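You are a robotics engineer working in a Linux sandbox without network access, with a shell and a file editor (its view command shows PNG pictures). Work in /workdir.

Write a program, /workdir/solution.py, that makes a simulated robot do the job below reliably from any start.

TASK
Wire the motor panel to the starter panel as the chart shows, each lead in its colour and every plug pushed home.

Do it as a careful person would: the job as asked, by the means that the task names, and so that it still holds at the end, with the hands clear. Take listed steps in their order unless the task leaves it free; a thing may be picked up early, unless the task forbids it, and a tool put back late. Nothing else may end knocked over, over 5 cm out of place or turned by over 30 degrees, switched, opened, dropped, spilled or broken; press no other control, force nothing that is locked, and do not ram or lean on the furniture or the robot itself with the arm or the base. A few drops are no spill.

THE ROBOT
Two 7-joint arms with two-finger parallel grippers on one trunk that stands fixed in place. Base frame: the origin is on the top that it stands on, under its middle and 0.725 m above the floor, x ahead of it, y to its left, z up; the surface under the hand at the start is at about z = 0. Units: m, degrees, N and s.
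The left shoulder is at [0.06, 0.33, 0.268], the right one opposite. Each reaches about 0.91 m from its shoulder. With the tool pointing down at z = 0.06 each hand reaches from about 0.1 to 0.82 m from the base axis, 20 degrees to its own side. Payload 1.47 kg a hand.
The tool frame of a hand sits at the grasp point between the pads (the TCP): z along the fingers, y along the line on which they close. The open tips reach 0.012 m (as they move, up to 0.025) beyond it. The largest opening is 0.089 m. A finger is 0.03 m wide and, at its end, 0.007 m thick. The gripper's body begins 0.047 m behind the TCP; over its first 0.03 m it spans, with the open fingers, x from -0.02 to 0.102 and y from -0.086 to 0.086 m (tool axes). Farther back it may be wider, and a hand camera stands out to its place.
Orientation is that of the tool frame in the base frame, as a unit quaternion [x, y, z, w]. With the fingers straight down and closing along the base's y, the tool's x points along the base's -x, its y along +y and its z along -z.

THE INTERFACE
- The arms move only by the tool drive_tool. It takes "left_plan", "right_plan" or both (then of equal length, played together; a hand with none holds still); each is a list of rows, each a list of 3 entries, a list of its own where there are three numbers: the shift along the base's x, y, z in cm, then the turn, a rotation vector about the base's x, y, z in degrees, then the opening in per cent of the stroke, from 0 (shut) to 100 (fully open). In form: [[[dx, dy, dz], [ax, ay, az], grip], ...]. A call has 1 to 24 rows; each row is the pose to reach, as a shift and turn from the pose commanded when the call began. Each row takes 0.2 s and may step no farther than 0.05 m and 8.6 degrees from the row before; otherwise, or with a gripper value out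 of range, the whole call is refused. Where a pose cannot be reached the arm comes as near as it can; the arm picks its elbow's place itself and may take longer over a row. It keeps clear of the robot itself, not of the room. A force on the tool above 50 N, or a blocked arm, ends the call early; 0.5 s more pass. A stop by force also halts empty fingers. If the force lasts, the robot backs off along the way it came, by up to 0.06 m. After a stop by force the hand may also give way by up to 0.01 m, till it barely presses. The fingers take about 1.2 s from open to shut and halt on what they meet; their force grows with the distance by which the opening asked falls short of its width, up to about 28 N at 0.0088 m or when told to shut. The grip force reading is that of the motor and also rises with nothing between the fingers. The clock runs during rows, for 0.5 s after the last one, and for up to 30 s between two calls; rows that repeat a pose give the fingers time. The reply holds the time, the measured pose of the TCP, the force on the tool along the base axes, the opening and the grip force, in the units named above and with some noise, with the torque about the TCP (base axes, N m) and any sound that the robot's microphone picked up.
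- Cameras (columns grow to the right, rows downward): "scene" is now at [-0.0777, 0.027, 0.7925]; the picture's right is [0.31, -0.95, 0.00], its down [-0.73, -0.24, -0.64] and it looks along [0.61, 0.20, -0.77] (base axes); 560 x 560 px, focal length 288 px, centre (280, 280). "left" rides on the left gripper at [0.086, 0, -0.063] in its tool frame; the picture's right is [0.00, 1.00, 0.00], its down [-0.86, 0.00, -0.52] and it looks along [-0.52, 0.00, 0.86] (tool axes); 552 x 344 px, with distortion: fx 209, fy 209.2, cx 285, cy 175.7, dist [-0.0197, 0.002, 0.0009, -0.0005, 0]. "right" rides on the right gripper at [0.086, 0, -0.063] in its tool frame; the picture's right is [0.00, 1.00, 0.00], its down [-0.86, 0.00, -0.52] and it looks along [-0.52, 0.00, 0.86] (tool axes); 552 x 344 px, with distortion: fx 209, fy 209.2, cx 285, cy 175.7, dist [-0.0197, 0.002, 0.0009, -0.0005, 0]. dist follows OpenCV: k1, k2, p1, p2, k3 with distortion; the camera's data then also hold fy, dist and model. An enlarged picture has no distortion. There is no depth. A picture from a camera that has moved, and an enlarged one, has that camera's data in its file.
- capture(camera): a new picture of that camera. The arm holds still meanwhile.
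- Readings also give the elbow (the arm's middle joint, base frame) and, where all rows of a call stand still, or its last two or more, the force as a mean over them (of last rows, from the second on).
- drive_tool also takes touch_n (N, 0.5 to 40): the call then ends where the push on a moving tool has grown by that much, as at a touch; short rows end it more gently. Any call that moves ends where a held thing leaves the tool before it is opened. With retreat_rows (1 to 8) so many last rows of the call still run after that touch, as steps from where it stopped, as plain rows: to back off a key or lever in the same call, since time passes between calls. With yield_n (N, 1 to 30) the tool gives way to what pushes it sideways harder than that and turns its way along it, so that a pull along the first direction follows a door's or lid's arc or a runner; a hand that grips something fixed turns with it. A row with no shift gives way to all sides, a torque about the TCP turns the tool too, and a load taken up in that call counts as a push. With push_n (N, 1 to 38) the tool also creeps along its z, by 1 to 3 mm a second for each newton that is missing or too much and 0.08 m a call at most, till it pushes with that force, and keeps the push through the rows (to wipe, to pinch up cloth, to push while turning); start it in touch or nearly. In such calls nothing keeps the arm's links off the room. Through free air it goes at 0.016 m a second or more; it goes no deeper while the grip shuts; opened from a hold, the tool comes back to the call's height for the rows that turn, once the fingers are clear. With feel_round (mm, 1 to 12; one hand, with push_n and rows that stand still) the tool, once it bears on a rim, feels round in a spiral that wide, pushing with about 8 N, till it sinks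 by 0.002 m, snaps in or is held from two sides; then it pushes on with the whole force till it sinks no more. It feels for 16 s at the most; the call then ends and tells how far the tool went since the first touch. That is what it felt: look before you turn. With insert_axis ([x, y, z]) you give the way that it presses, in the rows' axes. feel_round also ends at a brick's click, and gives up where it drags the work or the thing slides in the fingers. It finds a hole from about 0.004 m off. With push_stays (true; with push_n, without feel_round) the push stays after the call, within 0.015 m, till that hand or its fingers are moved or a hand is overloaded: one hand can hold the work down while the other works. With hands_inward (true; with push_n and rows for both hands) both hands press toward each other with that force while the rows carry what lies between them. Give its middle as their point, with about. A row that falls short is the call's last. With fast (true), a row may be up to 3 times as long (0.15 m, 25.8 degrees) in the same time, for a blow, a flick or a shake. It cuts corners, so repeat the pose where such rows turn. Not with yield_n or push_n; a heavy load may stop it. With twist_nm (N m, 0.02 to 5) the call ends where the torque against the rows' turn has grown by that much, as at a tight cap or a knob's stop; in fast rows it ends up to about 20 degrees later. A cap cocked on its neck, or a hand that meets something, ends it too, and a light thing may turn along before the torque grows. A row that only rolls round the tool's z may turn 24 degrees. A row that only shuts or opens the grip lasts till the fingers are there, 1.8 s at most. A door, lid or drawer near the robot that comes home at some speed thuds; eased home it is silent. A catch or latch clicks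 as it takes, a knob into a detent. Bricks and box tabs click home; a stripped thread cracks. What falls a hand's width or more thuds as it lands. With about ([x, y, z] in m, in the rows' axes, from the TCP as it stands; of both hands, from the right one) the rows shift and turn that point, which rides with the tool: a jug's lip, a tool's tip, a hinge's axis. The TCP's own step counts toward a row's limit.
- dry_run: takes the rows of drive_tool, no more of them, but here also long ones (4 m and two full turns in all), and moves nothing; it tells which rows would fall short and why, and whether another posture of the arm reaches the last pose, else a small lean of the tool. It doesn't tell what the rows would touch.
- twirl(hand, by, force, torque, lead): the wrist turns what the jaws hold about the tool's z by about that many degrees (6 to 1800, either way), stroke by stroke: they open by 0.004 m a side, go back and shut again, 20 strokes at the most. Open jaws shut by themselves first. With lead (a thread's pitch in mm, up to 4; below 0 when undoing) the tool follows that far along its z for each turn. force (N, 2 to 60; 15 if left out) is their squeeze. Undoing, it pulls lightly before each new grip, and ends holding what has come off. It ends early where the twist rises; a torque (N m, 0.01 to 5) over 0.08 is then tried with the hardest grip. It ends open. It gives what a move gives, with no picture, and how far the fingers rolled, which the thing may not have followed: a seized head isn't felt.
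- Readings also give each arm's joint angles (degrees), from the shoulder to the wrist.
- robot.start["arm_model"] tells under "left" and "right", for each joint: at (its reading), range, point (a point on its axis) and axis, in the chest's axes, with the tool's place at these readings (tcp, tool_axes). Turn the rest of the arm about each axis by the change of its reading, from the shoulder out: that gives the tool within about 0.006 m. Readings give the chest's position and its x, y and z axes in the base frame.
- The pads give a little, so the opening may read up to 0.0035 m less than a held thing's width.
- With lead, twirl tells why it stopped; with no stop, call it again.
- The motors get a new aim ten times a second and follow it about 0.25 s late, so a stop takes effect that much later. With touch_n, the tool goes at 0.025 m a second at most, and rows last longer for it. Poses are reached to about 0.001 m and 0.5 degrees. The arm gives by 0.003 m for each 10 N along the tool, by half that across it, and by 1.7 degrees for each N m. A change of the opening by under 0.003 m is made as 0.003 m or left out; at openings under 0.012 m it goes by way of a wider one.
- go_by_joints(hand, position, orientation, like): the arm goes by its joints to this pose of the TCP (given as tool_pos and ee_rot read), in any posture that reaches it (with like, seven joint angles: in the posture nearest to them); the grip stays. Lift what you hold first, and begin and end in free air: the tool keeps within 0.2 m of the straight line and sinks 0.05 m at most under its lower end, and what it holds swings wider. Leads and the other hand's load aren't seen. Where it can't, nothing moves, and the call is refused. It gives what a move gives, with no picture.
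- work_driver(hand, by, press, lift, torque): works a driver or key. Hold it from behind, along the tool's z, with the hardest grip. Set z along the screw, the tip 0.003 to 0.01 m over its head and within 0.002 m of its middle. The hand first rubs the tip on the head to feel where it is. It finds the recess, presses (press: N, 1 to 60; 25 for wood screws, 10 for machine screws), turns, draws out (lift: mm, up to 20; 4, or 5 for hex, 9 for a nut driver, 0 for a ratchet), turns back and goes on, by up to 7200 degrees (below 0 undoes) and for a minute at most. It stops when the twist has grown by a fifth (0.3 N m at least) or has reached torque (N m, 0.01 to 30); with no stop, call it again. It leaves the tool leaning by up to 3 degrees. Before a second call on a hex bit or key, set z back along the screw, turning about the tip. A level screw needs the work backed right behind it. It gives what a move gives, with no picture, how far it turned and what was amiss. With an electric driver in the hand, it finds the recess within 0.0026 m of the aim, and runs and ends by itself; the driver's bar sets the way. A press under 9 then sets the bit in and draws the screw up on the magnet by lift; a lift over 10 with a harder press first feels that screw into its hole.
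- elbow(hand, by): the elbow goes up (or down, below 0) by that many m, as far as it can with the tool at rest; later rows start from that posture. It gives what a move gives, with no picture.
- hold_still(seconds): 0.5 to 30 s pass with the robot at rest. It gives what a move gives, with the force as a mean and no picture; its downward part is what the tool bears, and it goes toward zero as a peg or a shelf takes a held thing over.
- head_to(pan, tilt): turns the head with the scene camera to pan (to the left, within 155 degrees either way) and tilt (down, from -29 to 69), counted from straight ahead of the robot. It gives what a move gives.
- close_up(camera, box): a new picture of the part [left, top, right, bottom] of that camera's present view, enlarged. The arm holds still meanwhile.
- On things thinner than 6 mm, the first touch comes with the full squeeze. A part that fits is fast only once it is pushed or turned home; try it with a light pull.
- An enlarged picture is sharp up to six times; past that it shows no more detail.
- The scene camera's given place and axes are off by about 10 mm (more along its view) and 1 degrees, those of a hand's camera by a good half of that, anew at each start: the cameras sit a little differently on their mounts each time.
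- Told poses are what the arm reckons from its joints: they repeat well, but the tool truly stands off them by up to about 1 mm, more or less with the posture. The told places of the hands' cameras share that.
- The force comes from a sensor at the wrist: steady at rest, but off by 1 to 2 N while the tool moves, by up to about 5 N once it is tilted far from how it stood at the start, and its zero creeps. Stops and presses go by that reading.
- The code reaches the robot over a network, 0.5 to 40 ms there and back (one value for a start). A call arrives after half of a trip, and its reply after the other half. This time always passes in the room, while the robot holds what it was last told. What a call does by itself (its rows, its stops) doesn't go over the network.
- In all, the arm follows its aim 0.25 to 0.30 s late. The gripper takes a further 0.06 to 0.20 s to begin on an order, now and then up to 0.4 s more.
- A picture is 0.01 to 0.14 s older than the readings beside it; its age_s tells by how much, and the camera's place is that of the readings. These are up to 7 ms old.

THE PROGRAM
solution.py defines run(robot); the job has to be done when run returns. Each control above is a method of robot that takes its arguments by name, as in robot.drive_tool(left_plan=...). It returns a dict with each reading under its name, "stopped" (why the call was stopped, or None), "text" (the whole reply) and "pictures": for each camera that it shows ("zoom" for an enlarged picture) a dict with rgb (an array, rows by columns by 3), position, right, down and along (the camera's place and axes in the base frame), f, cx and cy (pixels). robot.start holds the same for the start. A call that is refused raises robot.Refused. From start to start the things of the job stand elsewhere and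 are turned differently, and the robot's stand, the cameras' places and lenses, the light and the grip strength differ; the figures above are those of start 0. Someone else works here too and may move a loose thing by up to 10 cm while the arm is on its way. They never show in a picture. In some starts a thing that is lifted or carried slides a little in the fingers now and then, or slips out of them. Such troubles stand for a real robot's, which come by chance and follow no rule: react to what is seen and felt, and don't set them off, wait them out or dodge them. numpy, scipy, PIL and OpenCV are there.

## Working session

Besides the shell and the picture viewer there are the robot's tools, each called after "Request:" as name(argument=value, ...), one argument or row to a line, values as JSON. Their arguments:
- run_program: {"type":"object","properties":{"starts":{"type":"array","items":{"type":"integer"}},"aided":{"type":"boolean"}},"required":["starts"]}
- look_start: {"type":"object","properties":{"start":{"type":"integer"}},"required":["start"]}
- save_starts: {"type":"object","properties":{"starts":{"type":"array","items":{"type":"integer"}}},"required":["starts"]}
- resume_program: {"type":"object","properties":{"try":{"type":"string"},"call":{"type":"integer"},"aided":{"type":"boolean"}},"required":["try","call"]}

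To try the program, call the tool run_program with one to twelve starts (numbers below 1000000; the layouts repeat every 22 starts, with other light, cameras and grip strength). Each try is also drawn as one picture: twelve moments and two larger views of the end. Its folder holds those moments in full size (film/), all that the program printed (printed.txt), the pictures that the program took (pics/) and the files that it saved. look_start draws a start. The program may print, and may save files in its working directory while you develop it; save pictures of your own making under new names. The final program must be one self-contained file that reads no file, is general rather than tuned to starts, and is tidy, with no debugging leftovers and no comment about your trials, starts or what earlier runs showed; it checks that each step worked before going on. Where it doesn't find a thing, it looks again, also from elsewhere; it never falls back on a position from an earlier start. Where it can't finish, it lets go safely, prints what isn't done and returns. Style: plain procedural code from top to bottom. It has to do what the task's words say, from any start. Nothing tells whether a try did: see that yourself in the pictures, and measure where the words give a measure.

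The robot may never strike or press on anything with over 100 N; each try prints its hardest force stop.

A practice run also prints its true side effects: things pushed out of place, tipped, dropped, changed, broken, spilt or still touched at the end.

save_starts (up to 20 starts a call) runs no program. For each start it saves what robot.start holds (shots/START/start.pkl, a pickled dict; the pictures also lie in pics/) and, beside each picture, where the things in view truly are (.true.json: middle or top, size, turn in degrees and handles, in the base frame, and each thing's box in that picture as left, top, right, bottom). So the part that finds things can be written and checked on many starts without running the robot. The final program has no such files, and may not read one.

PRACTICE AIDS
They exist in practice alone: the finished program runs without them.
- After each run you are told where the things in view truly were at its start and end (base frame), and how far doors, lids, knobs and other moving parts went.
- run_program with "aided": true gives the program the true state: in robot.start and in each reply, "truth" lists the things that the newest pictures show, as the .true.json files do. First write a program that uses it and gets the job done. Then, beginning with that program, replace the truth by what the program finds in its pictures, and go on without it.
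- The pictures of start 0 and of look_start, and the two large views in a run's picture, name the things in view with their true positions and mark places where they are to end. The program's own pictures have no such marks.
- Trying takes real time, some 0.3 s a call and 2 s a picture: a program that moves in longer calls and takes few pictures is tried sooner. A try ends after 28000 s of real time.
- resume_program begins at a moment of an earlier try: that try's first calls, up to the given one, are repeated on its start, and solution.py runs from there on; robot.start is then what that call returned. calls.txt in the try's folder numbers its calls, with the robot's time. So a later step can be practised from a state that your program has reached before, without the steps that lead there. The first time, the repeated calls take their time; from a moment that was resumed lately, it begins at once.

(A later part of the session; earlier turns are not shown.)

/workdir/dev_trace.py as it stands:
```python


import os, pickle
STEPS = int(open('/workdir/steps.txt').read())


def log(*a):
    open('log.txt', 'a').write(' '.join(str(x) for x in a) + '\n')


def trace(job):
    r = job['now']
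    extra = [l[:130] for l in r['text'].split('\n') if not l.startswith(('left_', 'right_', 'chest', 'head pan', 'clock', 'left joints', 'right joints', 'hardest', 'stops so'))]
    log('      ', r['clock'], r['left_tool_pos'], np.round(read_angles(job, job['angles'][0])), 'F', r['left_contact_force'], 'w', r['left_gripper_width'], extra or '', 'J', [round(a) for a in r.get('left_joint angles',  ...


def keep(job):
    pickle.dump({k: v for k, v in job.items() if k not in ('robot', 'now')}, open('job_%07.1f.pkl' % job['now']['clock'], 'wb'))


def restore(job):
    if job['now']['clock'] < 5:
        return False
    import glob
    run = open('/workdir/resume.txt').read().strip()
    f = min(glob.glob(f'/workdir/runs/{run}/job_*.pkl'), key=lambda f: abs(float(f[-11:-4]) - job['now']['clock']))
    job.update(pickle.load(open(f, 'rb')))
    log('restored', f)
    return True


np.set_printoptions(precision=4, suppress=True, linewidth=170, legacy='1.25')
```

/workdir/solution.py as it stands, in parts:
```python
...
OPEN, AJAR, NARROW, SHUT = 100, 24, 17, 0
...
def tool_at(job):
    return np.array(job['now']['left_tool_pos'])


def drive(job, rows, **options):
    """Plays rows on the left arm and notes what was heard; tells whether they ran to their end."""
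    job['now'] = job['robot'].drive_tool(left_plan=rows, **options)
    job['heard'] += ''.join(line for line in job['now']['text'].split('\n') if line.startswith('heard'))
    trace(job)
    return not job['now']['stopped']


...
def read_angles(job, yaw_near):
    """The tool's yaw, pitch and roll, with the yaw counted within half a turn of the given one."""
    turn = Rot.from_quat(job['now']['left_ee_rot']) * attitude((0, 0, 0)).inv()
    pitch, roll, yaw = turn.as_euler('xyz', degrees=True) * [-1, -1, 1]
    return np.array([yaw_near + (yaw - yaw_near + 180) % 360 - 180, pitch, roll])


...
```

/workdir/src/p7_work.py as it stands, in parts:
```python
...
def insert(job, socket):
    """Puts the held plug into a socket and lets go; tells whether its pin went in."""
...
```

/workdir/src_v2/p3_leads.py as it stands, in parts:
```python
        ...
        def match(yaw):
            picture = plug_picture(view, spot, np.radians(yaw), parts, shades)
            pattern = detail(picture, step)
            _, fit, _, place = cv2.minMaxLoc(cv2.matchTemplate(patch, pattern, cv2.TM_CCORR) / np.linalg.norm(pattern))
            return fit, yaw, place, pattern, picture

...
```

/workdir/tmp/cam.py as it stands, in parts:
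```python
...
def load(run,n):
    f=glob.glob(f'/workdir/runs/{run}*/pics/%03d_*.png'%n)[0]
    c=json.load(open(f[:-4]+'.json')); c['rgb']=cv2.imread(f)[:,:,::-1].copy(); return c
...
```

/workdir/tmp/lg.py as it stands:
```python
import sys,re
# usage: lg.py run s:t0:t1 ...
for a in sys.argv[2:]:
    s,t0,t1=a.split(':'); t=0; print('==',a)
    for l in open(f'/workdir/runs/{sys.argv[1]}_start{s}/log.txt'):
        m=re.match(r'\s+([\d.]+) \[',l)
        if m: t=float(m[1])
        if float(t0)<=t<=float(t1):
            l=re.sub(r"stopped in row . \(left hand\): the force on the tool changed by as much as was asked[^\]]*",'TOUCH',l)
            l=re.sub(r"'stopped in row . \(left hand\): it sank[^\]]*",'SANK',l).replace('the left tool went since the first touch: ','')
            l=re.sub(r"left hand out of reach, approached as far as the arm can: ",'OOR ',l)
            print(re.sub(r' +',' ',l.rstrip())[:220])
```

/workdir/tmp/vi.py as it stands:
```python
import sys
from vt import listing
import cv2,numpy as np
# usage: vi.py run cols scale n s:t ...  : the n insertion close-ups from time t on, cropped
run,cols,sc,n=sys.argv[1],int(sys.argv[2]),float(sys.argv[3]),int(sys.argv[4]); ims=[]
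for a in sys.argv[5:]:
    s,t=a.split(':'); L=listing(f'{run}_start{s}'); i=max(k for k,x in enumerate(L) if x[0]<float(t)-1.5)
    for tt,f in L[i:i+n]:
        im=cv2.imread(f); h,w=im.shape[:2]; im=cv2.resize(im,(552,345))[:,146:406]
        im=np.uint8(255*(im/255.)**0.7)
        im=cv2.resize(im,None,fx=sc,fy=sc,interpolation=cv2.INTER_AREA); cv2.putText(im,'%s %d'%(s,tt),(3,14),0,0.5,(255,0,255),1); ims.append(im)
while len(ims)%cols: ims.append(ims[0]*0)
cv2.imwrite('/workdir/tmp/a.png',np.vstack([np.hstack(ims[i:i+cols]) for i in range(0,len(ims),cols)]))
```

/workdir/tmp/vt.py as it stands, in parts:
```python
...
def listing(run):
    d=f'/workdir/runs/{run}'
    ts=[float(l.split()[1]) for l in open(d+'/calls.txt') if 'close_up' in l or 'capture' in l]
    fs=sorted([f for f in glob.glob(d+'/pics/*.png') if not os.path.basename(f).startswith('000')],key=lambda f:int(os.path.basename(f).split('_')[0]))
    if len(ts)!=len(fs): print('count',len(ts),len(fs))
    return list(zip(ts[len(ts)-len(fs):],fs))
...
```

```bash
cd /workdir/tmp; cat > ins2.py <<'E'
import sys,re,glob,numpy as np
rows=[]
for d in sorted(glob.glob('/workdir/runs/019_*')):
    L=open(d+'/log.txt').read().split('\n'); step=''
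    def P(l):
        m=re.match(r'\s+([\d.]+) (\[.*?\]) \[(.*?)\] F (\[.*?\]) w (\S+)',l)
        return m and (float(m[1]),eval(m[2]),m[3],eval(m[4]),float(m[5]),l)
    for i,l in enumerate(L):
        if l.startswith('STEP'): sock=int((re.findall(r"'socket': (\d+)",l) or [-1])[0]); kind='un' if 'unplug' in l else 'pl'
        if 'since the first touch' in l:
            a,b=P(L[i-1]),P(l); nx=[P(x) for x in L[i+1:i+4] if P(x)]
            push=next((x for x in nx if x[3][1]>8 or 'snap' in x[5]),None)
            if not push: continue
            went=eval(re.search(r'first touch: (\[.*?\])',l)[1])
            rows.append((d.split('t')[-1],b[0],sock,kind,'snap' in push[5],push[3],a[1][2]*1e3,(b[1][0]-a[1][0])*1e3,(b[1][2]-a[1][2])*1e3,(nx[0][1][2]-a[1][2])*1e3,(nx[0][1][1]-a[1][1])*1e3,a[4],b[0]-a[0]))
for r in sorted(rows,key=lambda r:(r[2],r[4])):
    if r[2] in (2,7,10,11,13): print('%3s %5d s%2d %s %s F %s z0 %.1f dx %.1f dz %.1f lev dz %.1f dy %.1f w %.4f dt %.1f'%(r[0],r[1],r[2],r[3],'S' if r[4] else '-',r[5],*r[6:]))
E
python ins2.py
```

```text
  2   655 s 2 pl - F [-0.3, 23.9, 11.4] z0 74.4 dx 0.1 dz -5.1 lev dz -6.4 dy -16.2 w 0.0124 dt 8.6
 20   458 s 2 pl - F [2.3, 25.3, 8.2] z0 75.9 dx 2.5 dz 1.2 lev dz 0.2 dy -13.9 w 0.0127 dt 4.8
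  3   789 s 2 pl - F [-0.9, 23.4, 7.4] z0 75.2 dx -0.1 dz 0.5 lev dz -0.5 dy -15.0 w 0.0131 dt 7.3
  7   900 s 2 pl - F [-2.8, 23.8, 8.1] z0 70.8 dx -0.1 dz -0.2 lev dz -0.7 dy -16.9 w 0.0124 dt 3.8
  0   674 s 2 pl S F [-0.3, 24.1, 8.9] z0 70.8 dx -0.3 dz 1.6 lev dz 0.6 dy -17.9 w 0.0123 dt 4.1
  1   571 s 2 pl S F [0.7, 24.0, 7.6] z0 70.8 dx -0.4 dz 0.5 lev dz -0.3 dy -16.5 w 0.0125 dt 3.5
 11  1137 s 2 pl S F [-0.2, 23.4, 9.0] z0 69.8 dx 0.8 dz 1.8 lev dz 1.4 dy -17.1 w 0.0123 dt 4.0
 12   418 s 2 pl S F [-0.8, 23.8, 8.2] z0 70.0 dx 0.6 dz 3.6 lev dz 1.3 dy -17.4 w 0.0125 dt 12.5
 14  1269 s 2 pl S F [-0.3, 23.9, 7.1] z0 69.0 dx 0.1 dz 3.0 lev dz 2.0 dy -16.2 w 0.0125 dt 3.7
 19   701 s 2 pl S F [-2.6, 23.7, 6.1] z0 72.1 dx -0.7 dz 0.5 lev dz -0.7 dy -17.6 w 0.0123 dt 3.5
  8  1843 s 2 pl S F [-1.4, 23.9, 9.2] z0 72.6 dx 1.6 dz 0.8 lev dz -0.4 dy -17.7 w 0.0124 dt 5.6
  1    79 s 7 pl - F [-7.3, 23.4, 7.8] z0 69.3 dx 1.1 dz 1.3 lev dz -0.2 dy -17.5 w 0.0125 dt 4.0
  1   207 s 7 un - F [-9.2, 25.3, 10.6] z0 70.7 dx 1.0 dz 2.5 lev dz 1.1 dy -19.4 w 0.0125 dt 11.0
 12   165 s 7 un - F [-6.3, 23.4, 8.4] z0 70.4 dx 0.5 dz -0.9 lev dz -1.9 dy -12.7 w 0.0125 dt 4.5
 15  1160 s 7 pl - F [-5.5, 24.3, 4.9] z0 69.9 dx 1.3 dz 2.4 lev dz 1.6 dy -13.8 w 0.0122 dt 17.7
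 15  1350 s 7 un - F [-6.8, 24.5, 9.9] z0 70.7 dx 0.3 dz 2.6 lev dz -0.3 dy -15.9 w 0.0122 dt 12.5
  2    77 s 7 pl - F [-7.7, 22.7, 8.6] z0 70.8 dx 0.3 dz 0.3 lev dz -1.0 dy -16.5 w 0.0124 dt 3.7
  8    78 s 7 pl - F [-7.7, 23.6, 8.2] z0 75.4 dx 2.2 dz 1.6 lev dz 0.6 dy -16.9 w 0.0124 dt 5.4
  0  1176 s 7 pl S F [-7.5, 24.0, 7.7] z0 71.7 dx 0.5 dz 1.5 lev dz 0.7 dy -15.6 w 0.0123 dt 3.7
  0  1252 s 7 un S F [-8.4, 24.9, 9.3] z0 71.6 dx 0.8 dz -0.3 lev dz -0.7 dy -16.1 w 0.0123 dt 3.3
 11   232 s 7 pl S F [-7.1, 23.8, 6.3] z0 70.3 dx 0.9 dz 3.6 lev dz 2.8 dy -14.8 w 0.0123 dt 5.4
 12    74 s 7 pl S F [-7.3, 24.0, 7.6] z0 69.9 dx 1.3 dz 0.8 lev dz 0.4 dy -17.2 w 0.0125 dt 3.2
 14   371 s 7 pl S F [-8.0, 24.2, 7.6] z0 70.4 dx 0.6 dz 2.5 lev dz 1.6 dy -17.2 w 0.0125 dt 5.3
 15  1462 s 7 un S F [-6.8, 24.4, 8.7] z0 70.2 dx 0.5 dz 1.0 lev dz 0.1 dy -20.3 w 0.0122 dt 3.9
 15  1574 s 7 un S F [-6.9, 24.3, 8.0] z0 69.9 dx 0.6 dz 2.3 lev dz 1.2 dy -16.1 w 0.0122 dt 4.2
 19   259 s 7 pl S F [-8.0, 23.9, 7.8] z0 69.8 dx 0.7 dz 2.5 lev dz 2.1 dy -15.2 w 0.0123 dt 3.5
 20    79 s 7 pl S F [-8.6, 23.8, 8.0] z0 70.2 dx 2.1 dz 2.9 lev dz 1.9 dy -15.7 w 0.0125 dt 5.4
 20   166 s 7 un S F [-6.3, 23.0, 6.9] z0 70.8 dx 1.3 dz 0.6 lev dz 0.3 dy -15.2 w 0.0125 dt 3.2
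  3    78 s 7 pl S F [-7.8, 23.7, 8.1] z0 71.4 dx 0.1 dz 0.4 lev dz -0.4 dy -17.7 w 0.0123 dt 3.3
  3   164 s 7 un S F [-9.3, 25.1, 9.6] z0 71.7 dx 0.4 dz 0.9 lev dz 0.0 dy -15.0 w 0.0123 dt 3.6
  7    84 s 7 pl S F [-8.6, 24.0, 8.9] z0 73.2 dx 0.7 dz 2.0 lev dz 1.0 dy -17.2 w 0.0124 dt 10.2
  7   172 s 7 un S F [-8.8, 24.0, 8.5] z0 70.4 dx -0.7 dz 1.1 lev dz 0.2 dy -15.1 w 0.0124 dt 3.4
  1   488 s10 un - F [-11.9, 23.9, 9.6] z0 70.1 dx -0.3 dz 0.5 lev dz -0.9 dy -15.3 w 0.0125 dt 3.9
 19   657 s10 pl - F [-12.0, 25.1, 8.3] z0 73.3 dx -0.1 dz -4.6 lev dz -5.8 dy -17.9 w 0.0123 dt 7.3
  8  1575 s10 pl - F [-8.8, 23.9, 7.4] z0 70.5 dx 2.1 dz 0.2 lev dz -1.0 dy -14.4 w 0.0124 dt 3.7
  0   637 s10 pl S F [-11.5, 23.6, 8.5] z0 70.7 dx -0.3 dz 0.8 lev dz 0.1 dy -17.0 w 0.0123 dt 4.2
  1   364 s10 pl S F [-13.4, 25.0, 8.8] z0 70.8 dx 0.5 dz 1.3 lev dz 0.4 dy -16.1 w 0.0125 dt 3.4
 11  1107 s10 pl S F [-10.4, 23.5, 7.6] z0 69.3 dx 1.1 dz 1.5 lev dz 1.0 dy -16.8 w 0.0123 dt 3.3
 12   324 s10 pl S F [-11.9, 23.9, 8.5] z0 71.0 dx 0.8 dz 2.3 lev dz 1.5 dy -16.8 w 0.0125 dt 3.6
 14  1086 s10 pl S F [-11.3, 24.0, 7.3] z0 70.2 dx 0.1 dz 2.1 lev dz 1.1 dy -18.5 w 0.0125 dt 4.4
  2   517 s10 pl S F [-11.9, 23.6, 8.3] z0 70.7 dx -0.2 dz 1.8 lev dz 0.4 dy -16.4 w 0.0124 dt 3.5
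 20   424 s10 pl S F [-8.9, 22.9, 6.9] z0 70.1 dx 1.4 dz 1.2 lev dz 1.0 dy -17.6 w 0.0125 dt 3.6
  3   755 s10 pl S F [-11.5, 23.4, 8.5] z0 74.6 dx 1.0 dz 0.6 lev dz -0.2 dy -17.9 w 0.0123 dt 3.5
  7   498 s10 pl S F [-10.5, 24.6, 8.1] z0 70.5 dx 0.0 dz 2.0 lev dz 0.9 dy -16.4 w 0.0124 dt 3.8
  7   577 s10 un S F [-10.4, 24.0, 7.9] z0 69.8 dx 0.1 dz 1.3 lev dz 0.4 dy -15.6 w 0.0124 dt 3.3
  7   643 s10 un S F [-10.0, 23.6, 8.1] z0 71.2 dx -1.4 dz 1.1 lev dz -0.2 dy -16.3 w 0.0124 dt 3.7
  7   857 s10 un S F [-10.0, 23.7, 6.8] z0 69.8 dx -0.7 dz 2.7 lev dz 1.1 dy -15.6 w 0.0124 dt 3.6
  8  1683 s10 un S F [-8.4, 23.9, 6.8] z0 72.0 dx 1.5 dz 1.1 lev dz 0.1 dy -13.6 w 0.0124 dt 3.5
  8  1777 s10 un S F [-9.0, 24.3, 6.8] z0 71.0 dx 2.8 dz 1.6 lev dz 0.4 dy -15.4 w 0.0124 dt 3.8
 11   872 s11 pl - F [-10.7, 23.6, 9.5] z0 69.2 dx 0.0 dz 1.5 lev dz 0.0 dy -15.5 w 0.0123 dt 4.8
  2  1540 s11 un - F [-11.8, 24.3, 8.6] z0 71.6 dx -1.4 dz -0.5 lev dz -2.0 dy -15.9 w 0.0124 dt 5.2
  0   957 s11 pl S F [-11.1, 23.3, 7.3] z0 74.0 dx 0.9 dz 2.4 lev dz 1.5 dy -17.1 w 0.0129 dt 4.4
  0  1016 s11 un S F [-11.4, 23.7, 7.5] z0 70.7 dx 0.7 dz 0.7 lev dz 0.2 dy -15.0 w 0.0123 dt 3.4
  0  1091 s11 un S F [-12.1, 23.8, 7.8] z0 70.9 dx 0.9 dz 1.0 lev dz 0.6 dy -15.5 w 0.0123 dt 3.2
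 12  1096 s11 pl S F [-11.2, 23.8, 7.5] z0 70.0 dx 1.3 dz 1.7 lev dz 0.6 dy -16.2 w 0.0125 dt 3.7
 12  1215 s11 un S F [-10.7, 23.3, 6.9] z0 70.7 dx 1.2 dz 1.0 lev dz 0.0 dy -16.2 w 0.0125 dt 3.4
 12  1304 s11 un S F [-10.9, 23.0, 7.1] z0 71.5 dx 0.6 dz -0.8 lev dz -2.2 dy -14.9 w 0.0125 dt 3.5
 14   281 s11 pl S F [-13.8, 24.7, 7.9] z0 69.9 dx -0.6 dz 1.8 lev dz 0.7 dy -14.6 w 0.0125 dt 3.7
 15  1711 s11 pl S F [-11.2, 23.8, 6.5] z0 69.9 dx 0.2 dz 1.9 lev dz 1.2 dy -16.7 w 0.0122 dt 3.5
 19   173 s11 pl S F [-10.4, 24.1, 6.2] z0 70.5 dx 0.3 dz 1.8 lev dz 0.8 dy -17.0 w 0.0123 dt 3.7
  2  1436 s11 pl S F [-11.7, 23.4, 7.3] z0 71.8 dx -2.0 dz 0.3 lev dz -1.1 dy -14.7 w 0.0124 dt 6.4
  2  1638 s11 un S F [-9.3, 23.6, 6.3] z0 71.1 dx -0.1 dz 0.9 lev dz -1.1 dy -14.3 w 0.0124 dt 3.6
 20  1570 s11 pl S F [-11.3, 23.8, 7.1] z0 70.5 dx 2.1 dz 2.8 lev dz 1.6 dy -17.3 w 0.0125 dt 5.8
  3   504 s11 pl S F [-12.7, 25.1, 7.1] z0 71.4 dx 0.3 dz 0.0 lev dz -0.6 dy -18.8 w 0.0123 dt 3.8
  3   583 s11 un S F [-8.9, 23.0, 5.1] z0 71.5 dx -0.1 dz 0.6 lev dz -0.7 dy -15.0 w 0.0123 dt 3.6
  3   646 s11 un S F [-9.5, 23.9, 5.0] z0 72.2 dx -0.5 dz 1.3 lev dz -0.1 dy -16.3 w 0.0123 dt 3.7
  8   566 s11 pl S F [-11.1, 23.8, 8.3] z0 71.4 dx 2.1 dz 0.0 lev dz -1.2 dy -17.8 w 0.0124 dt 3.9
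 14    82 s13 pl - F [-12.4, 23.6, 6.3] z0 70.8 dx -0.9 dz 0.8 lev dz -0.3 dy -15.4 w 0.0125 dt 3.7
  0    79 s13 pl S F [-10.9, 23.6, 5.2] z0 71.0 dx 0.4 dz 1.1 lev dz 0.8 dy -15.4 w 0.0123 dt 3.2
  1  1022 s13 pl S F [-12.0, 23.7, 5.7] z0 70.0 dx -0.5 dz 1.8 lev dz 0.8 dy -16.5 w 0.0125 dt 3.9
  1  1124 s13 un S F [-10.9, 23.2, 6.1] z0 71.5 dx -0.7 dz 0.0 lev dz -1.1 dy -16.4 w 0.0125 dt 3.6
  1  1225 s13 un S F [-12.3, 24.2, 5.6] z0 70.6 dx 0.2 dz 1.5 lev dz -0.4 dy -15.1 w 0.0125 dt 3.7
  1  1358 s13 un S F [-12.6, 23.6, 6.1] z0 70.0 dx -0.6 dz 1.9 lev dz 0.7 dy -15.8 w 0.0125 dt 4.4
  1  1460 s13 un S F [-11.2, 24.0, 7.2] z0 70.7 dx 0.0 dz -0.3 lev dz -1.7 dy -16.1 w 0.0125 dt 3.6
 11    78 s13 pl S F [-10.9, 23.8, 5.2] z0 68.5 dx -0.4 dz 2.4 lev dz 1.5 dy -16.2 w 0.0123 dt 4.0
 12  1518 s13 pl S F [-12.7, 25.1, 6.1] z0 69.5 dx 0.7 dz 2.2 lev dz -0.1 dy -18.1 w 0.0125 dt 5.9
 14   188 s13 un S F [-12.9, 23.9, 5.7] z0 70.4 dx -0.2 dz 0.5 lev dz -0.9 dy -14.9 w 0.0125 dt 3.6
 15    77 s13 pl S F [-12.4, 23.6, 5.7] z0 70.0 dx 0.2 dz 1.7 lev dz 0.7 dy -14.5 w 0.0122 dt 3.5
 19    79 s13 pl S F [-11.6, 23.9, 5.2] z0 70.7 dx 0.3 dz 0.9 lev dz -0.4 dy -16.3 w 0.0123 dt 3.4
  2   878 s13 pl S F [-12.9, 23.4, 6.6] z0 71.3 dx -0.7 dz 1.1 lev dz -0.1 dy -16.8 w 0.0124 dt 3.6
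  2   981 s13 un S F [-10.3, 23.5, 6.6] z0 70.8 dx -0.3 dz 2.3 lev dz 0.5 dy -16.0 w 0.0124 dt 3.8
 20   781 s13 pl S F [-11.4, 24.2, 5.7] z0 70.7 dx 1.1 dz 2.6 lev dz 1.4 dy -17.4 w 0.0125 dt 3.3
 20   982 s13 un S F [-12.3, 23.8, 6.0] z0 70.2 dx 2.0 dz 1.7 lev dz 0.7 dy -15.2 w 0.0125 dt 3.6
 20  1081 s13 un S F [-9.9, 24.2, 4.8] z0 71.0 dx 1.9 dz 1.6 lev dz 0.8 dy -13.2 w 0.0125 dt 3.3
  3  1612 s13 un S F [-12.5, 23.4, 7.5] z0 71.4 dx 1.1 dz 0.8 lev dz -0.4 dy -19.6 w 0.0123 dt 3.7
  3  1692 s13 un S F [-12.1, 23.3, 6.1] z0 72.0 dx -0.3 dz 0.5 lev dz -0.9 dy -15.2 w 0.0127 dt 3.3
  7  1030 s13 pl S F [-13.2, 24.9, 8.5] z0 70.9 dx -0.5 dz 0.6 lev dz -0.9 dy -19.1 w 0.0124 dt 4.8
  7  1110 s13 un S F [-13.2, 23.8, 7.7] z0 70.4 dx -0.9 dz 0.9 lev dz -0.6 dy -16.1 w 0.0124 dt 3.8
  8   330 s13 pl S F [-10.7, 24.5, 6.0] z0 71.3 dx 1.2 dz 0.4 lev dz -0.3 dy -16.4 w 0.0124 dt 3.5
```

```bash
cd /workdir; for s in 1 2 14 8; do echo == $s; awk '{print substr($0,1,110)}' runs/019_start$s/calls.txt | grep -n "" | sed -n '38,52p' ; done; head -3 runs/019_start1/calls.txt | cut -c1-200; cat resume.txt
```

```text
== 1
38:38 72.8 s drive_tool
39:39 73.8 s drive_tool
40:40 75.2 s drive_tool
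41:41 75.2 s close_up
42:42 79.2 s drive_tool
43:43 80.0 s drive_tool
44:44 82.9 s drive_tool
45:45 82.9 s close_up
46:46 84.5 s drive_tool
47:47 85.4 s drive_tool
48:48 87.0 s drive_tool
49:49 88.3 s drive_tool
50:50 88.3 s close_up
51:51 91.3 s drive_tool
52:52 94.2 s drive_tool
== 2
38:38 71.9 s drive_tool
39:39 72.8 s drive_tool
40:40 74.2 s drive_tool
41:41 74.2 s close_up
42:42 77.9 s drive_tool
43:43 78.9 s drive_tool
44:44 81.8 s drive_tool
45:45 81.8 s close_up
46:46 83.7 s drive_tool
47:47 84.9 s drive_tool
48:48 86.6 s drive_tool
49:49 88.0 s drive_tool
50:50 88.0 s close_up
51:51 89.1 s drive_tool
52:52 90.7 s drive_tool
== 14
38:38 76.7 s drive_tool
39:39 77.8 s drive_tool
40:40 79.2 s drive_tool
41:41 79.2 s close_up
42:42 82.9 s drive_tool
43:43 83.8 s drive_tool
44:44 86.7 s drive_tool
45:45 86.7 s close_up
46:46 88.3 s drive_tool
47:47 89.7 s drive_tool
48:48 91.3 s drive_tool
49:49 92.5 s drive_tool
50:50 92.5 s close_up
51:51 95.5 s drive_tool
52:52 98.4 s drive_tool
== 8
38:38 70.8 s drive_tool
39:39 71.8 s drive_tool
40:40 73.1 s drive_tool
41:41 73.1 s close_up
42:42 78.5 s drive_tool
43:43 79.2 s drive_tool
44:44 82.1 s drive_tool
45:45 82.1 s close_up
46:46 83.6 s drive_tool
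47:47 84.7 s drive_tool
48:48 86.3 s drive_tool
49:49 87.6 s drive_tool
50:50 87.6 s close_up
51:51 90.5 s drive_tool
52:52 93.5 s drive_tool
1 1.8 s drive_tool
2 4.8 s go_by_joints
3 6.4 s drive_toolcat: resume.txt: No such file or directory
```

```bash
cd /workdir; cat > exp.sh <<'E'
#!/bin/bash
cd /workdir; cat src/p*.py dev_trace.py $1 > solution.py; python -c "import ast;ast.parse(open('/workdir/solution.py').read())"
E
chmod +x exp.sh; cat > exp_i1.py <<'E'


def show(job, name):
    r = job['now']
    print(name.ljust(12), r['clock'], np.round(1000 * tool_at(job), 1), np.round(read_angles(job, 0), 1), 'F', r['left_contact_force'], 'T', r['left_torque'], r['left_gripper_width'], job['heard'], (r['stopped'] or '')[:60])


def run(robot):
    job = {'robot': robot, 'now': robot.start, 'opening': SHUT, 'angles': np.zeros(3), 'heard': ''}
    show(job, 'start')
    def P(f, shift, n=5):
        drive(job, [[[0.1 * s for s in shift], [0, 0, 0], SHUT]] * n, push_n=f, insert_axis=[0, -1, 0])
        show(job, f'{f} {shift}')
    P(10, (0, 0, 0))
    P(10, (0, 0, 0))
    P(10, (-1, 0, 0))
    P(10, (0, 0, 1))
    for f in (14, 18, 22, 26):
        F = np.array(job['now']['left_contact_force'])
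        P(f, (round(F[0] * 0.2 - 0.3, 1), 0, round(F[2] * 0.2 + 0.3, 1)))
        if job['heard']:
            break
E
./exp.sh exp_i1.py
```

```text
(no output)
```

Request:
resume_program(
  try="019_start1",
  call=43,
)

```text
start 1: the program ran to its end; ended at 91 s after 7 calls; force stops 0; side effects: sd green a is still touched; picture: runs/020_start1/film.png
truly, at the start (base frame, m): brown test lead middle [0.55, 0.332, 0.003]; brown plug middle [0.593, 0.217, 0.006], turned -173.0 degrees; brown plug middle [0.537, 0.21, 0.006], turned -173.0 degrees; black test lead middle [0.835, 0.263, 0.003]; black plug middle [0.854, 0.142, 0.006], turned 176.0 degrees; black plug middle [0.798, 0.146, 0.006], turned 176.0 degrees; grey test lead middle [0.296, 0.318, 0.004]; grey plug middle [0.327, 0.198, 0.006], turned -177.0 degrees; grey plug middle [0.275, 0.197, 0.006], turned 179.0 degrees; red test lead middle [0.716, 0.284, 0.003]; red plug middle [0.728, 0.162, 0.006], turned 172.0 degrees; red plug middle [0.672, 0.17, 0.006], turned 172.0 degrees; yellow test lead middle [0.231, 0.37, 0.001]; yellow plug middle [0.226, 0.252, 0.006], turned 162.0 degrees; yellow plug middle [0.173, 0.258, 0.006], turned 165.0 degrees; blue test lead middle [0.565, 0.238, 0.004]
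truly, at the end (base frame, m): brown test lead middle [0.55, 0.332, 0.003]; brown plug middle [0.593, 0.217, 0.006], turned -173.0 degrees; brown plug middle [0.537, 0.21, 0.006], turned -173.0 degrees; black test lead middle [0.835, 0.263, 0.003]; black plug middle [0.854, 0.142, 0.006], turned 176.0 degrees; black plug middle [0.798, 0.146, 0.006], turned 176.0 degrees; grey test lead middle [0.296, 0.318, 0.004]; grey plug middle [0.327, 0.198, 0.006], turned -177.0 degrees; grey plug middle [0.275, 0.197, 0.006], turned 179.0 degrees; red test lead middle [0.716, 0.284, 0.003]; red plug middle [0.728, 0.162, 0.006], turned 172.0 degrees; red plug middle [0.672, 0.17, 0.006], turned 172.0 degrees; yellow test lead middle [0.231, 0.37, 0.001]; yellow plug middle [0.226, 0.252, 0.006], turned 162.0 degrees; yellow plug middle [0.173, 0.258, 0.006], turned 165.0 degrees; blue test lead middle [0.565, 0.238, 0.004]
start        80.0 [530.1 102.9  69.3] [-0.2 -0.4  0.2] F [-0.3, 0.7, -0.9] T [0.19, -0.03, 0.0] 0.0125  
10 (0, 0, 0) 81.5 [530.2 102.8  69.4] [ 0.2 -0.7 -0.1] F [-2.9, 9.5, 3.0] T [0.19, 0.01, -0.1] 0.0125  
10 (0, 0, 0) 83.0 [530.2 102.8  69.4] [ 0.2 -0.7 -0.1] F [-2.7, 9.7, 3.0] T [0.17, 0.04, -0.09] 0.0125  
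10 (-1, 0, 0) 84.6 [530.1 102.8  69.4] [ 0.3 -0.6  0. ] F [-1.1, 9.5, 2.0] T [0.21, 0.0, -0.05] 0.0125  
10 (0, 0, 1) 86.1 [530.  102.8  69.5] [ 0.4 -0.8  0. ] F [-0.9, 10.4, 0.7] T [0.23, -0.02, -0.03] 0.0125  
14 (-0.5, 0, 0.4) 87.7 [530.  102.7  69.6] [ 0.4 -1.1 -0.2] F [-1.8, 15.2, 2.5] T [0.26, 0.06, -0.07] 0.0125  
18 (-0.7, 0, 0.8) 89.2 [529.8 102.1  69.7] [ 0.8 -1.3 -0.2] F [0.5, 17.4, 0.0] T [0.38, 0.0, 0.02] 0.0125  
22 (-0.2, 0, 0.3) 90.7 [530.   97.3  70. ] [ 0.7 -1.4 -0.2] F [-1.3, 19.5, 1.4] T [0.38, 0.01, -0.11] 0.0125 heard: snap
```

```bash
cd /workdir/tmp; python vi.py 019 6 0.95 1 12:625 15:1143 15:1220 3:782 3:1475 15:120 15:411 15:693 19:650 2:647 20:453 8:73 8:885 8:1431 12:161 11:121 0:76 0:124
```

```text
(no output)
```

View /workdir/tmp/a.png

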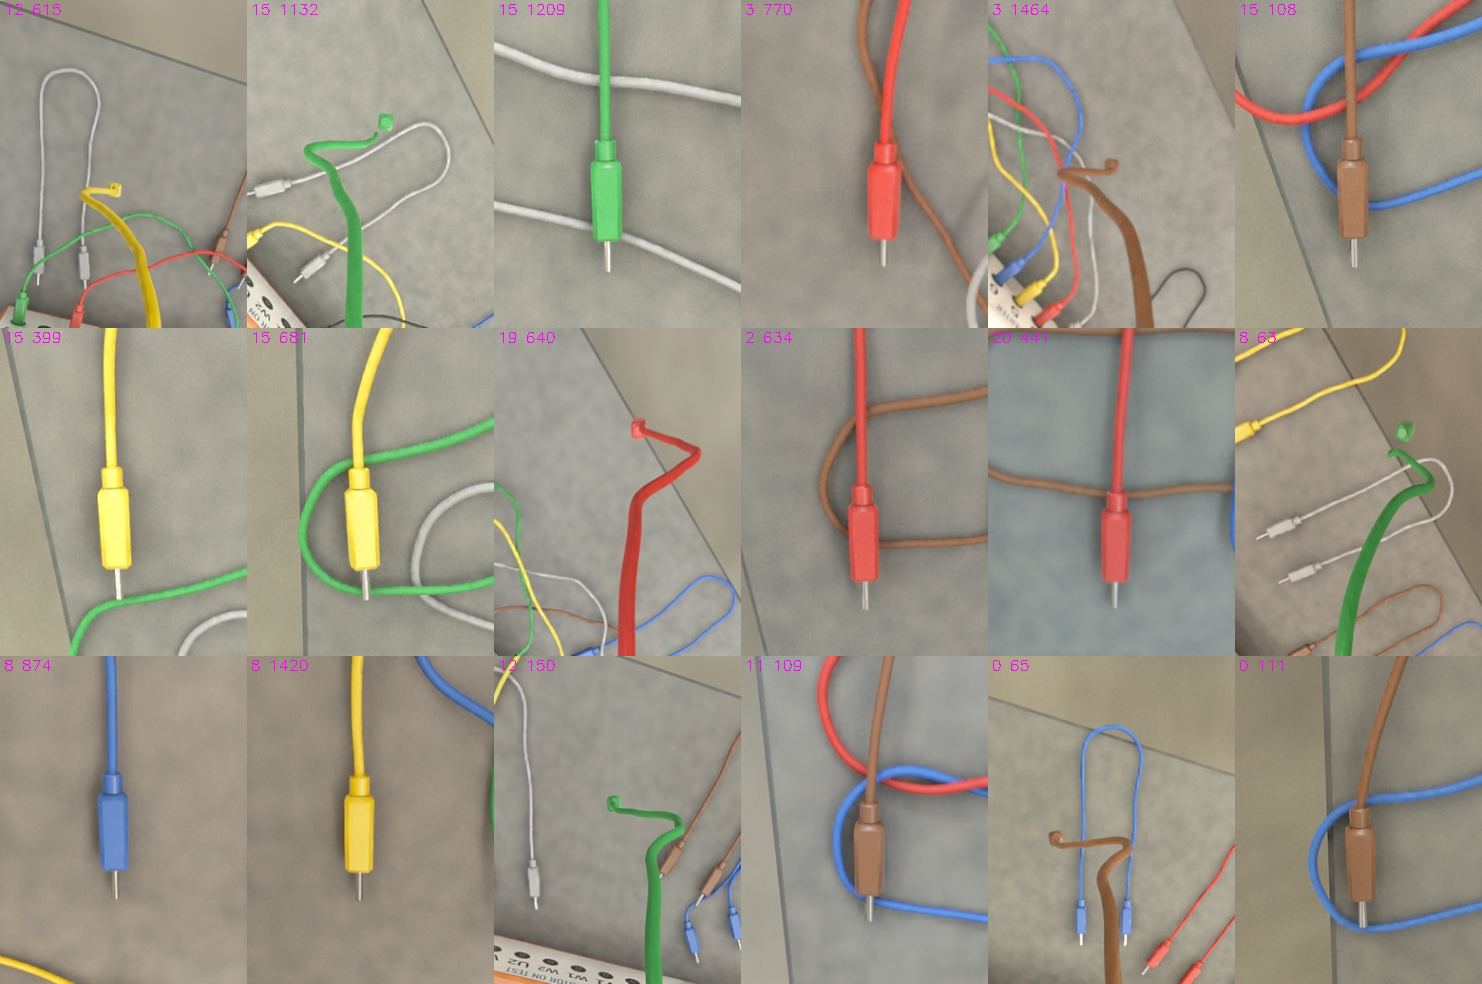

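```bash
cd /workdir/tmp; python vi.py 019 6 0.95 1 12:628 15:1146 15:1223 3:785 3:1478 15:123 15:414 15:696 19:653 2:650 20:456 8:76 8:888 8:1434 12:164 11:124 0:79 0:127
```

```text
(no output)
```

View /workdir/tmp/a.png

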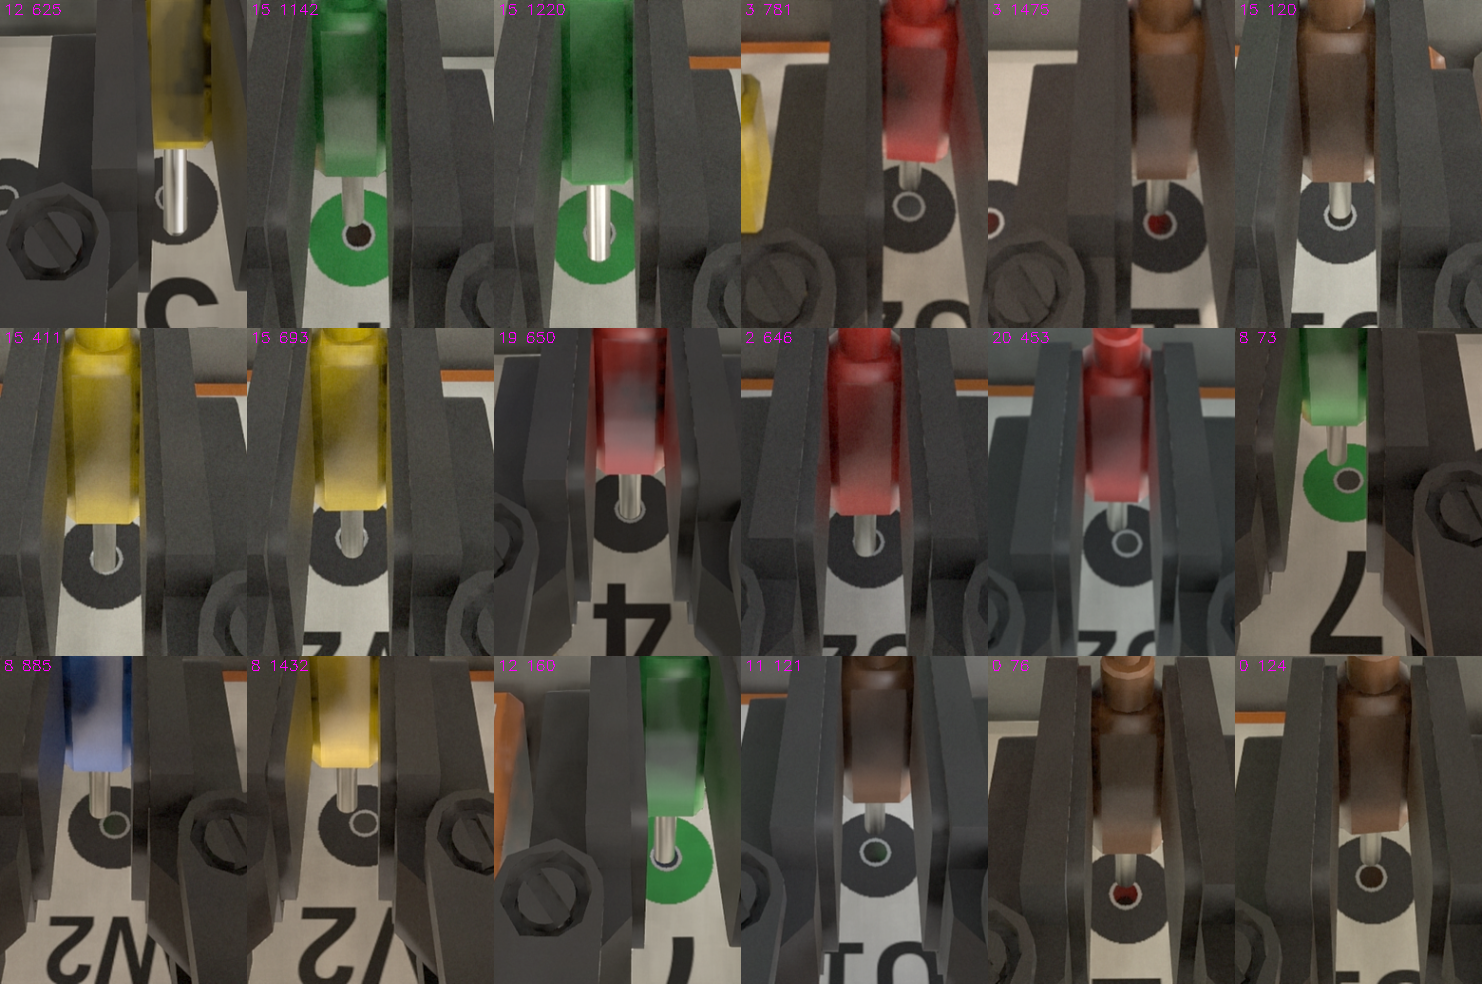

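```bash
cd /workdir; grep -h -o "'stopped in row[^']*'" runs/019_*/log.txt | sed 's/row [0-9]*/row N/' | cut -c1-140 | sort | uniq -c | sort -rn; cd tmp; python lg.py 019 12:596:665 15:1205:1262 | cut -c1-170 | sed 's/ J \[.*//'
```

```text
    193 'stopped in row N (left hand): it sank and bears again, or is held from two sides; the commanded pose is now the measured one'
      4 'stopped in row N (left hand): the held thing left the tool; the commanded pose is now the measured one'
      1 'stopped in row N (left hand): the force on the tool passed its limit at 50 N (the readings are from after the stop); the commanded'
== 12:596:665
 596.2 [0.5031, 0.3677, 0.0996] [-95. -0. 0.] F [0.4, -0.6, -0.3] w 0.0211
 597.2 [0.5021, 0.368, 0.0506] [-95. 0. -0.] F [0.6, -0.8, 0.0] w 0.0211
 598.6 [0.5017, 0.3671, 0.028] [-96. -0. 0.] F [0.4, -1.0, -0.4] w 0.0211
 599.8 [0.5018, 0.3673, 0.0281] [-96. -0. 0.] F [0.6, -0.5, -0.1] w 0.0125
! lay 15 -1 [0.028 0.055]
 600.9 [0.5011, 0.3672, 0.1096] [-95. -0. 0.] F [0.2, -0.8, -0.5] w 0.0128
 604.5 [0.5025, 0.3676, 0.3005] [15. 0. -0.] F [0.7, -0.7, -0.5] w 0.0128
 609.8 [0.5024, 0.2454, 0.4946] [15. 0. -0.] F [0.5, -0.4, -0.3] w 0.0125
 615.2 [0.3594, 0.2453, 0.4947] [15. -0. -0.] F [0.6, -0.7, -0.3] w 0.0125
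 620.6 [0.6073, 0.2448, 0.26] [15. -0. 0.] F [0.0, -0.1, -0.5] w 0.0125
 622.8 [0.5986, 0.1383, 0.1465] [ 0. 0. -0.] F [0.4, -0.2, -0.3] w 0.0125
 624.5 [0.5973, 0.1253, 0.0908] [-0. -0. -0.] F [0.5, -0.4, 0.2] w 0.0125
 625.8 [0.5975, 0.121, 0.0717] [ 0. -0. 0.] F [0.5, -0.6, 0.2] w 0.0125
 643.8 [0.5972, 0.1077, 0.0724] [ 0. -0. 1.] F [0.7, 7.6, -0.1] w 0.0125 ['[-0.0007, -0.0001, 0.0007]']
 644.5 [0.5978, 0.1079, 0.0726] [-0. -0. -1.] F [-0.3, 7.6, -0.1] w 0.0125
 647.4 [0.5977, 0.0931, 0.0689] [ 0. -0. -1.] F [-2.4, 20.3, -3.9] w 0.0125
 648.3 [0.5978, 0.0933, 0.069] [ 0. -0. -1.] F [0.1, 1.0, 0.2] w 0.0125 ["TOUCH]
 649.5 [0.5977, 0.093, 0.069] [ 0. -0. -1.] F [0.1, -0.1, 0.1] w 0.0216
 651.4 [0.5974, 0.128, 0.0701] [-0. 0. -0.] F [0.4, -0.5, -0.1] w 0.0216
 652.8 [0.5974, 0.1278, 0.0701] [-0. 0. -0.] F [0.5, -0.6, -0.1] w 0.0
! second push
 653.9 [0.5974, 0.1278, 0.0701] [-0. 0. -0.] F [0.5, -0.6, -0.2] w 0.0208
 655.4 [0.597, 0.1283, 0.0955] [ 0. -0. 0.] F [0.2, -0.5, 0.1] w 0.0208
 657.1 [0.5972, 0.1284, 0.1446] [ 0. -0. -0.] F [0.2, -0.5, -0.1] w 0.0208
! posture -67.6
 659.0 [0.597, 0.25, 0.3297] [-0. 0. -0.] F [0.6, -0.5, -0.3] w 0.0888
 663.4 [0.3676, 0.0199, 0.1885] [ 0. -5. 0.] F [0.4, -0.6, -0.1] w 0.0888
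== 15:1205:1262
 1209.1 [0.3123, 0.2495, 0.1446] [-83. -0. -0.] F [0.4, 0.2, -0.1] w 0.0218
 near [(array([0.3184, 0.2521]), -83, 0.94, 0.02)]
 1210.5 [0.3291, 0.2542, 0.0993] [-83. 0. 0.] F [0.5, 0.0, -0.5] w 0.0218
 1211.5 [0.3293, 0.2525, 0.0515] [-83. -0. 0.] F [0.6, 0.3, 0.2] w 0.0218
 1213.0 [0.3295, 0.2542, 0.0273] [-83. -0. -0.] F [0.3, -0.1, -0.1] w 0.0218
 1214.3 [0.3295, 0.2541, 0.0273] [-83. -0. -0.] F [0.0, -0.2, 0.0] w 0.0122
 1215.5 [0.3294, 0.254, 0.1444] [-83. -0. -0.] F [0.5, 0.1, -0.1] w 0.0122
 1218.5 [0.2659, 0.1366, 0.1456] [-0. 0. -0.] F [0.8, 0.0, -0.2] w 0.0129
 1219.4 [0.2646, 0.1261, 0.0913] [0. 0. 0.] F [0.2, 0.2, -0.4] w 0.0129
 1220.8 [0.2658, 0.1208, 0.0698] [0. 0. 0.] F [0.6, -0.3, -0.1] w 0.0129
 1238.7 [0.265, 0.1108, 0.0699] [ 0. -0. -0.] F [1.8, 10.0, 1.7] w 0.0122 ['[-0.0004, -0.0004, 0.0006]']
 1239.5 [0.2647, 0.1108, 0.0694] [-0. -0. 0.] F [2.1, 10.5, 0.3] w 0.0122
 1242.5 [0.2624, 0.1034, 0.064] [ 0. -1. -0.] F [3.8, 21.1, -5.0] w 0.0122
 1243.7 [0.2623, 0.1037, 0.0663] [-0. -1. -0.] F [0.7, 1.1, 0.5] w 0.0122 ["TOUCH]
 1244.8 [0.2623, 0.1037, 0.0663] [-0. -1. -0.] F [0.3, 0.1, 0.0] w 0.0218
 1246.4 [0.2654, 0.1277, 0.0701] [-0. -0. 0.] F [0.7, 0.0, -0.1] w 0.0218
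 1247.6 [0.2654, 0.1277, 0.0701] [-0. -0. 0.] F [0.6, 0.0, 0.0] w 0.0
! second push
 1248.8 [0.2654, 0.1277, 0.0701] [-0. -0. 0.] F [0.5, -0.1, 0.1] w 0.0207
 1250.3 [0.2657, 0.128, 0.0956] [-0. 0. -0.] F [0.7, 0.3, -0.4] w 0.0207
 1251.3 [0.2654, 0.1277, 0.1455] [-0. 0. -0.] F [0.5, -0.4, 0.6] w 0.0207
 1252.9 [0.3677, 0.0192, 0.1889] [ 0. -5. 0.] F [0.4, 0.1, -0.2] w 0.0887
 1256.5 [0.6324, 0.0196, 0.1893] [-0. -5. -0.] F [0.2, -0.1, 0.4] w 0.0887
! proud [None, 6.9, None, None, None, None, 5.2, 5.3, None, 4.9, None, None, -0.3, 5.2]
! press 0
 1261.3 [0.2652, 0.128, 0.1442] [-0. -0. 0.] F [0.4, 0.2, -0.2] w 0.0207
 1262.0 [0.2657, 0.1281, 0.1427] [0. 0. 0.] F [0.6, 0.0, -0.2] w 0.0207
```

```bash
cd /workdir; cat tmp/vt.py; ls runs/019_start19/pics | head -30; grep -c "pop" runs/019_*/log.txt; grep -c "unplug'" runs/019_*/log.txt; grep -h -o "heard: [a-z, ]*" runs/019_*/log.txt | sort | uniq -c
```

```text
import sys,re,glob,os,cv2,numpy as np
# usage: vt.py run cols scale t1 t2 ...  (pictures nearest to these times, or a-b ranges)
def listing(run):
    d=f'/workdir/runs/{run}'
    ts=[float(l.split()[1]) for l in open(d+'/calls.txt') if 'close_up' in l or 'capture' in l]
    fs=sorted([f for f in glob.glob(d+'/pics/*.png') if not os.path.basename(f).startswith('000')],key=lambda f:int(os.path.basename(f).split('_')[0]))
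    if len(ts)!=len(fs): print('count',len(ts),len(fs))
    return list(zip(ts[len(ts)-len(fs):],fs))
if __name__=='__main__':
    cols=int(sys.argv[2]); sc=float(sys.argv[3]); ims=[]
    for run in sys.argv[1].split(','):
        L=listing(run)
        for a in sys.argv[4:]:
            if '-' in a[1:]: lo,hi=map(float,a.split('-')); sel=[x for x in L if lo<=x[0]<=hi]
            elif a.startswith('#'): sel=[L[int(a[1:])]]
            elif a.startswith('e'): sel=[L[-int(a[1:])]]
            else: sel=[min(L,key=lambda x:abs(x[0]-float(a)))]
            for t,f in sel:
                im=cv2.imread(f); c=np.zeros((348,552,3),np.uint8)
                if im.shape[0]>348: k=min(348/im.shape[0],552/im.shape[1]); im=cv2.resize(im,None,fx=k,fy=k,interpolation=cv2.INTER_AREA)
                im=im[:348,:552]; c[:im.shape[0],:im.shape[1]]=im
                c=cv2.resize(c,None,fx=sc,fy=sc,interpolation=cv2.INTER_CUBIC if sc>1 else cv2.INTER_AREA)
                cv2.putText(c,'%s %.0fs'%(run[9:],t),(3,14),0,0.5,(255,0,255),1); ims.append(c)
    while len(ims)%cols: ims.append(ims[0]*0)
    cv2.imwrite('/workdir/tmp/a.png',np.vstack([np.hstack(ims[i:i+cols]) for i in range(0,len(ims),cols)]))
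000_left.json
000_left.png
000_right.json
000_right.png
000_scene.json
000_scene.png
004_left.json
004_left.png
007_left.json
007_left.png
008_zoom.json
008_zoom.png
010_left.json
010_left.png
012_left.json
012_left.png
015_left.json
015_left.png
017_left.json
017_left.png
019_left.json
019_left.png
020_zoom.json
020_zoom.png
023_zoom.json
023_zoom.png
025_zoom.json
025_zoom.png
028_zoom.json
028_zoom.png
runs/019_start0/log.txt:4
runs/019_start1/log.txt:6
runs/019_start11/log.txt:2
runs/019_start12/log.txt:4
runs/019_start14/log.txt:3
runs/019_start15/log.txt:4
runs/019_start19/log.txt:0
runs/019_start2/log.txt:4
runs/019_start20/log.txt:4
runs/019_start3/log.txt:5
runs/019_start7/log.txt:7
runs/019_start8/log.txt:5
runs/019_start0/log.txt:4
runs/019_start1/log.txt:7
runs/019_start11/log.txt:2
runs/019_start12/log.txt:4
runs/019_start14/log.txt:3
runs/019_start15/log.txt:5
runs/019_start19/log.txt:0
runs/019_start2/log.txt:4
runs/019_start20/log.txt:4
runs/019_start3/log.txt:6
runs/019_start7/log.txt:7
runs/019_start8/log.txt:5
     48 heard: pop
    186 heard: snap
      2 heard: thud
```

```bash
cd /workdir/tmp; cat > lays.py <<'E'
import sys,re,glob,json,pickle,numpy as np,cv2
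sys.path.insert(0,'/workdir/tmp')
from vt import listing
array=np.array
def lays(pattern):
    out=[]
    for d in sorted(glob.glob('/workdir/runs/'+pattern)):
        run=d.split('/')[-1]; L=open(d+'/log.txt').read().split('\n'); pics=listing(run)
        job=pickle.load(open(sorted(glob.glob(d+'/job_*.pkl'))[0],'rb'))
        def P(l):
            m=re.match(r'\s+([\d.]+) (\[.*?\]) \[(.*?)\] F (\[.*?\]) w (\S+)',l)
            return m and (float(m[1]),eval(m[2]),[float(x) for x in m[3].split()],float(m[5]))
        hand={}
        for i,l in enumerate(L):
            if l.startswith('STEP'): step=eval(l[5:])
            if l.startswith('! lay'):
                m=re.match(r'! lay (\d+) (-?\d) \[(.*)\]',l); colour=step['plug'][0] if 'plug' in step else step['colour']
                if int(m[2]): hand[colour]=int(m[2])
                j=next((k for k in range(i,len(L)) if L[k].startswith(('STEP'))),len(L))
                mv=[P(x) for x in L[i+1:j] if P(x)]
                hi=[x for x in mv if x[1][2]>0.48]
                if not hi or any('not inserted' in x for x in L[i:j]): continue
                t=hi[-1][0]; ps=[f for tt,f in pics if t-0.1<=tt<=t+1.5]
                k=next((k for k in range(i,j) if L[k].startswith('survey')),None)
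                res=None
                if k:
                    for x in L[k+1:j]:
                        mm=re.match(r'\s+%s \[(.*?)\] yaw (\S+) s([\d.]+)'%colour,x)
                        if mm: res=([float(v) for v in mm[1].split()],float(mm[2]),float(mm[3])); break
                out.append(dict(run=run,t=t,colour=colour,yaw=int(m[1]),hand=hand.get(colour,0),un='unplug' in step,pics=ps,tool=hi[-1][1],ang=hi[-1][2],landing=step['landing'],res=res,mount=job['mount'],socket=job['sockets'][step['socket']],plugyaw=step['plug'][2] if 'plug' in step else None))
    return out
if __name__=='__main__':
    D=lays(sys.argv[1]); pickle.dump(D,open('lays.pkl','wb')); print(len(D),sum(len(d['pics'])==2 for d in D))
    ims=[]
    for n,d in enumerate(D[:48]):
        im=cv2.imread(d['pics'][0]); im=cv2.resize(im,(240,150),interpolation=cv2.INTER_AREA)
        cv2.putText(im,'%d %d/%d %s'%(n,d['yaw'],d['hand'],'u' if d['un'] else ''),(3,12),0,0.45,(255,0,255),1); ims.append(im)
    cv2.imwrite('a.png',np.vstack([np.hstack(ims[i:i+6]) for i in range(0,48,6)]))
E
python lays.py '019_*'
```

```text
125 125
```

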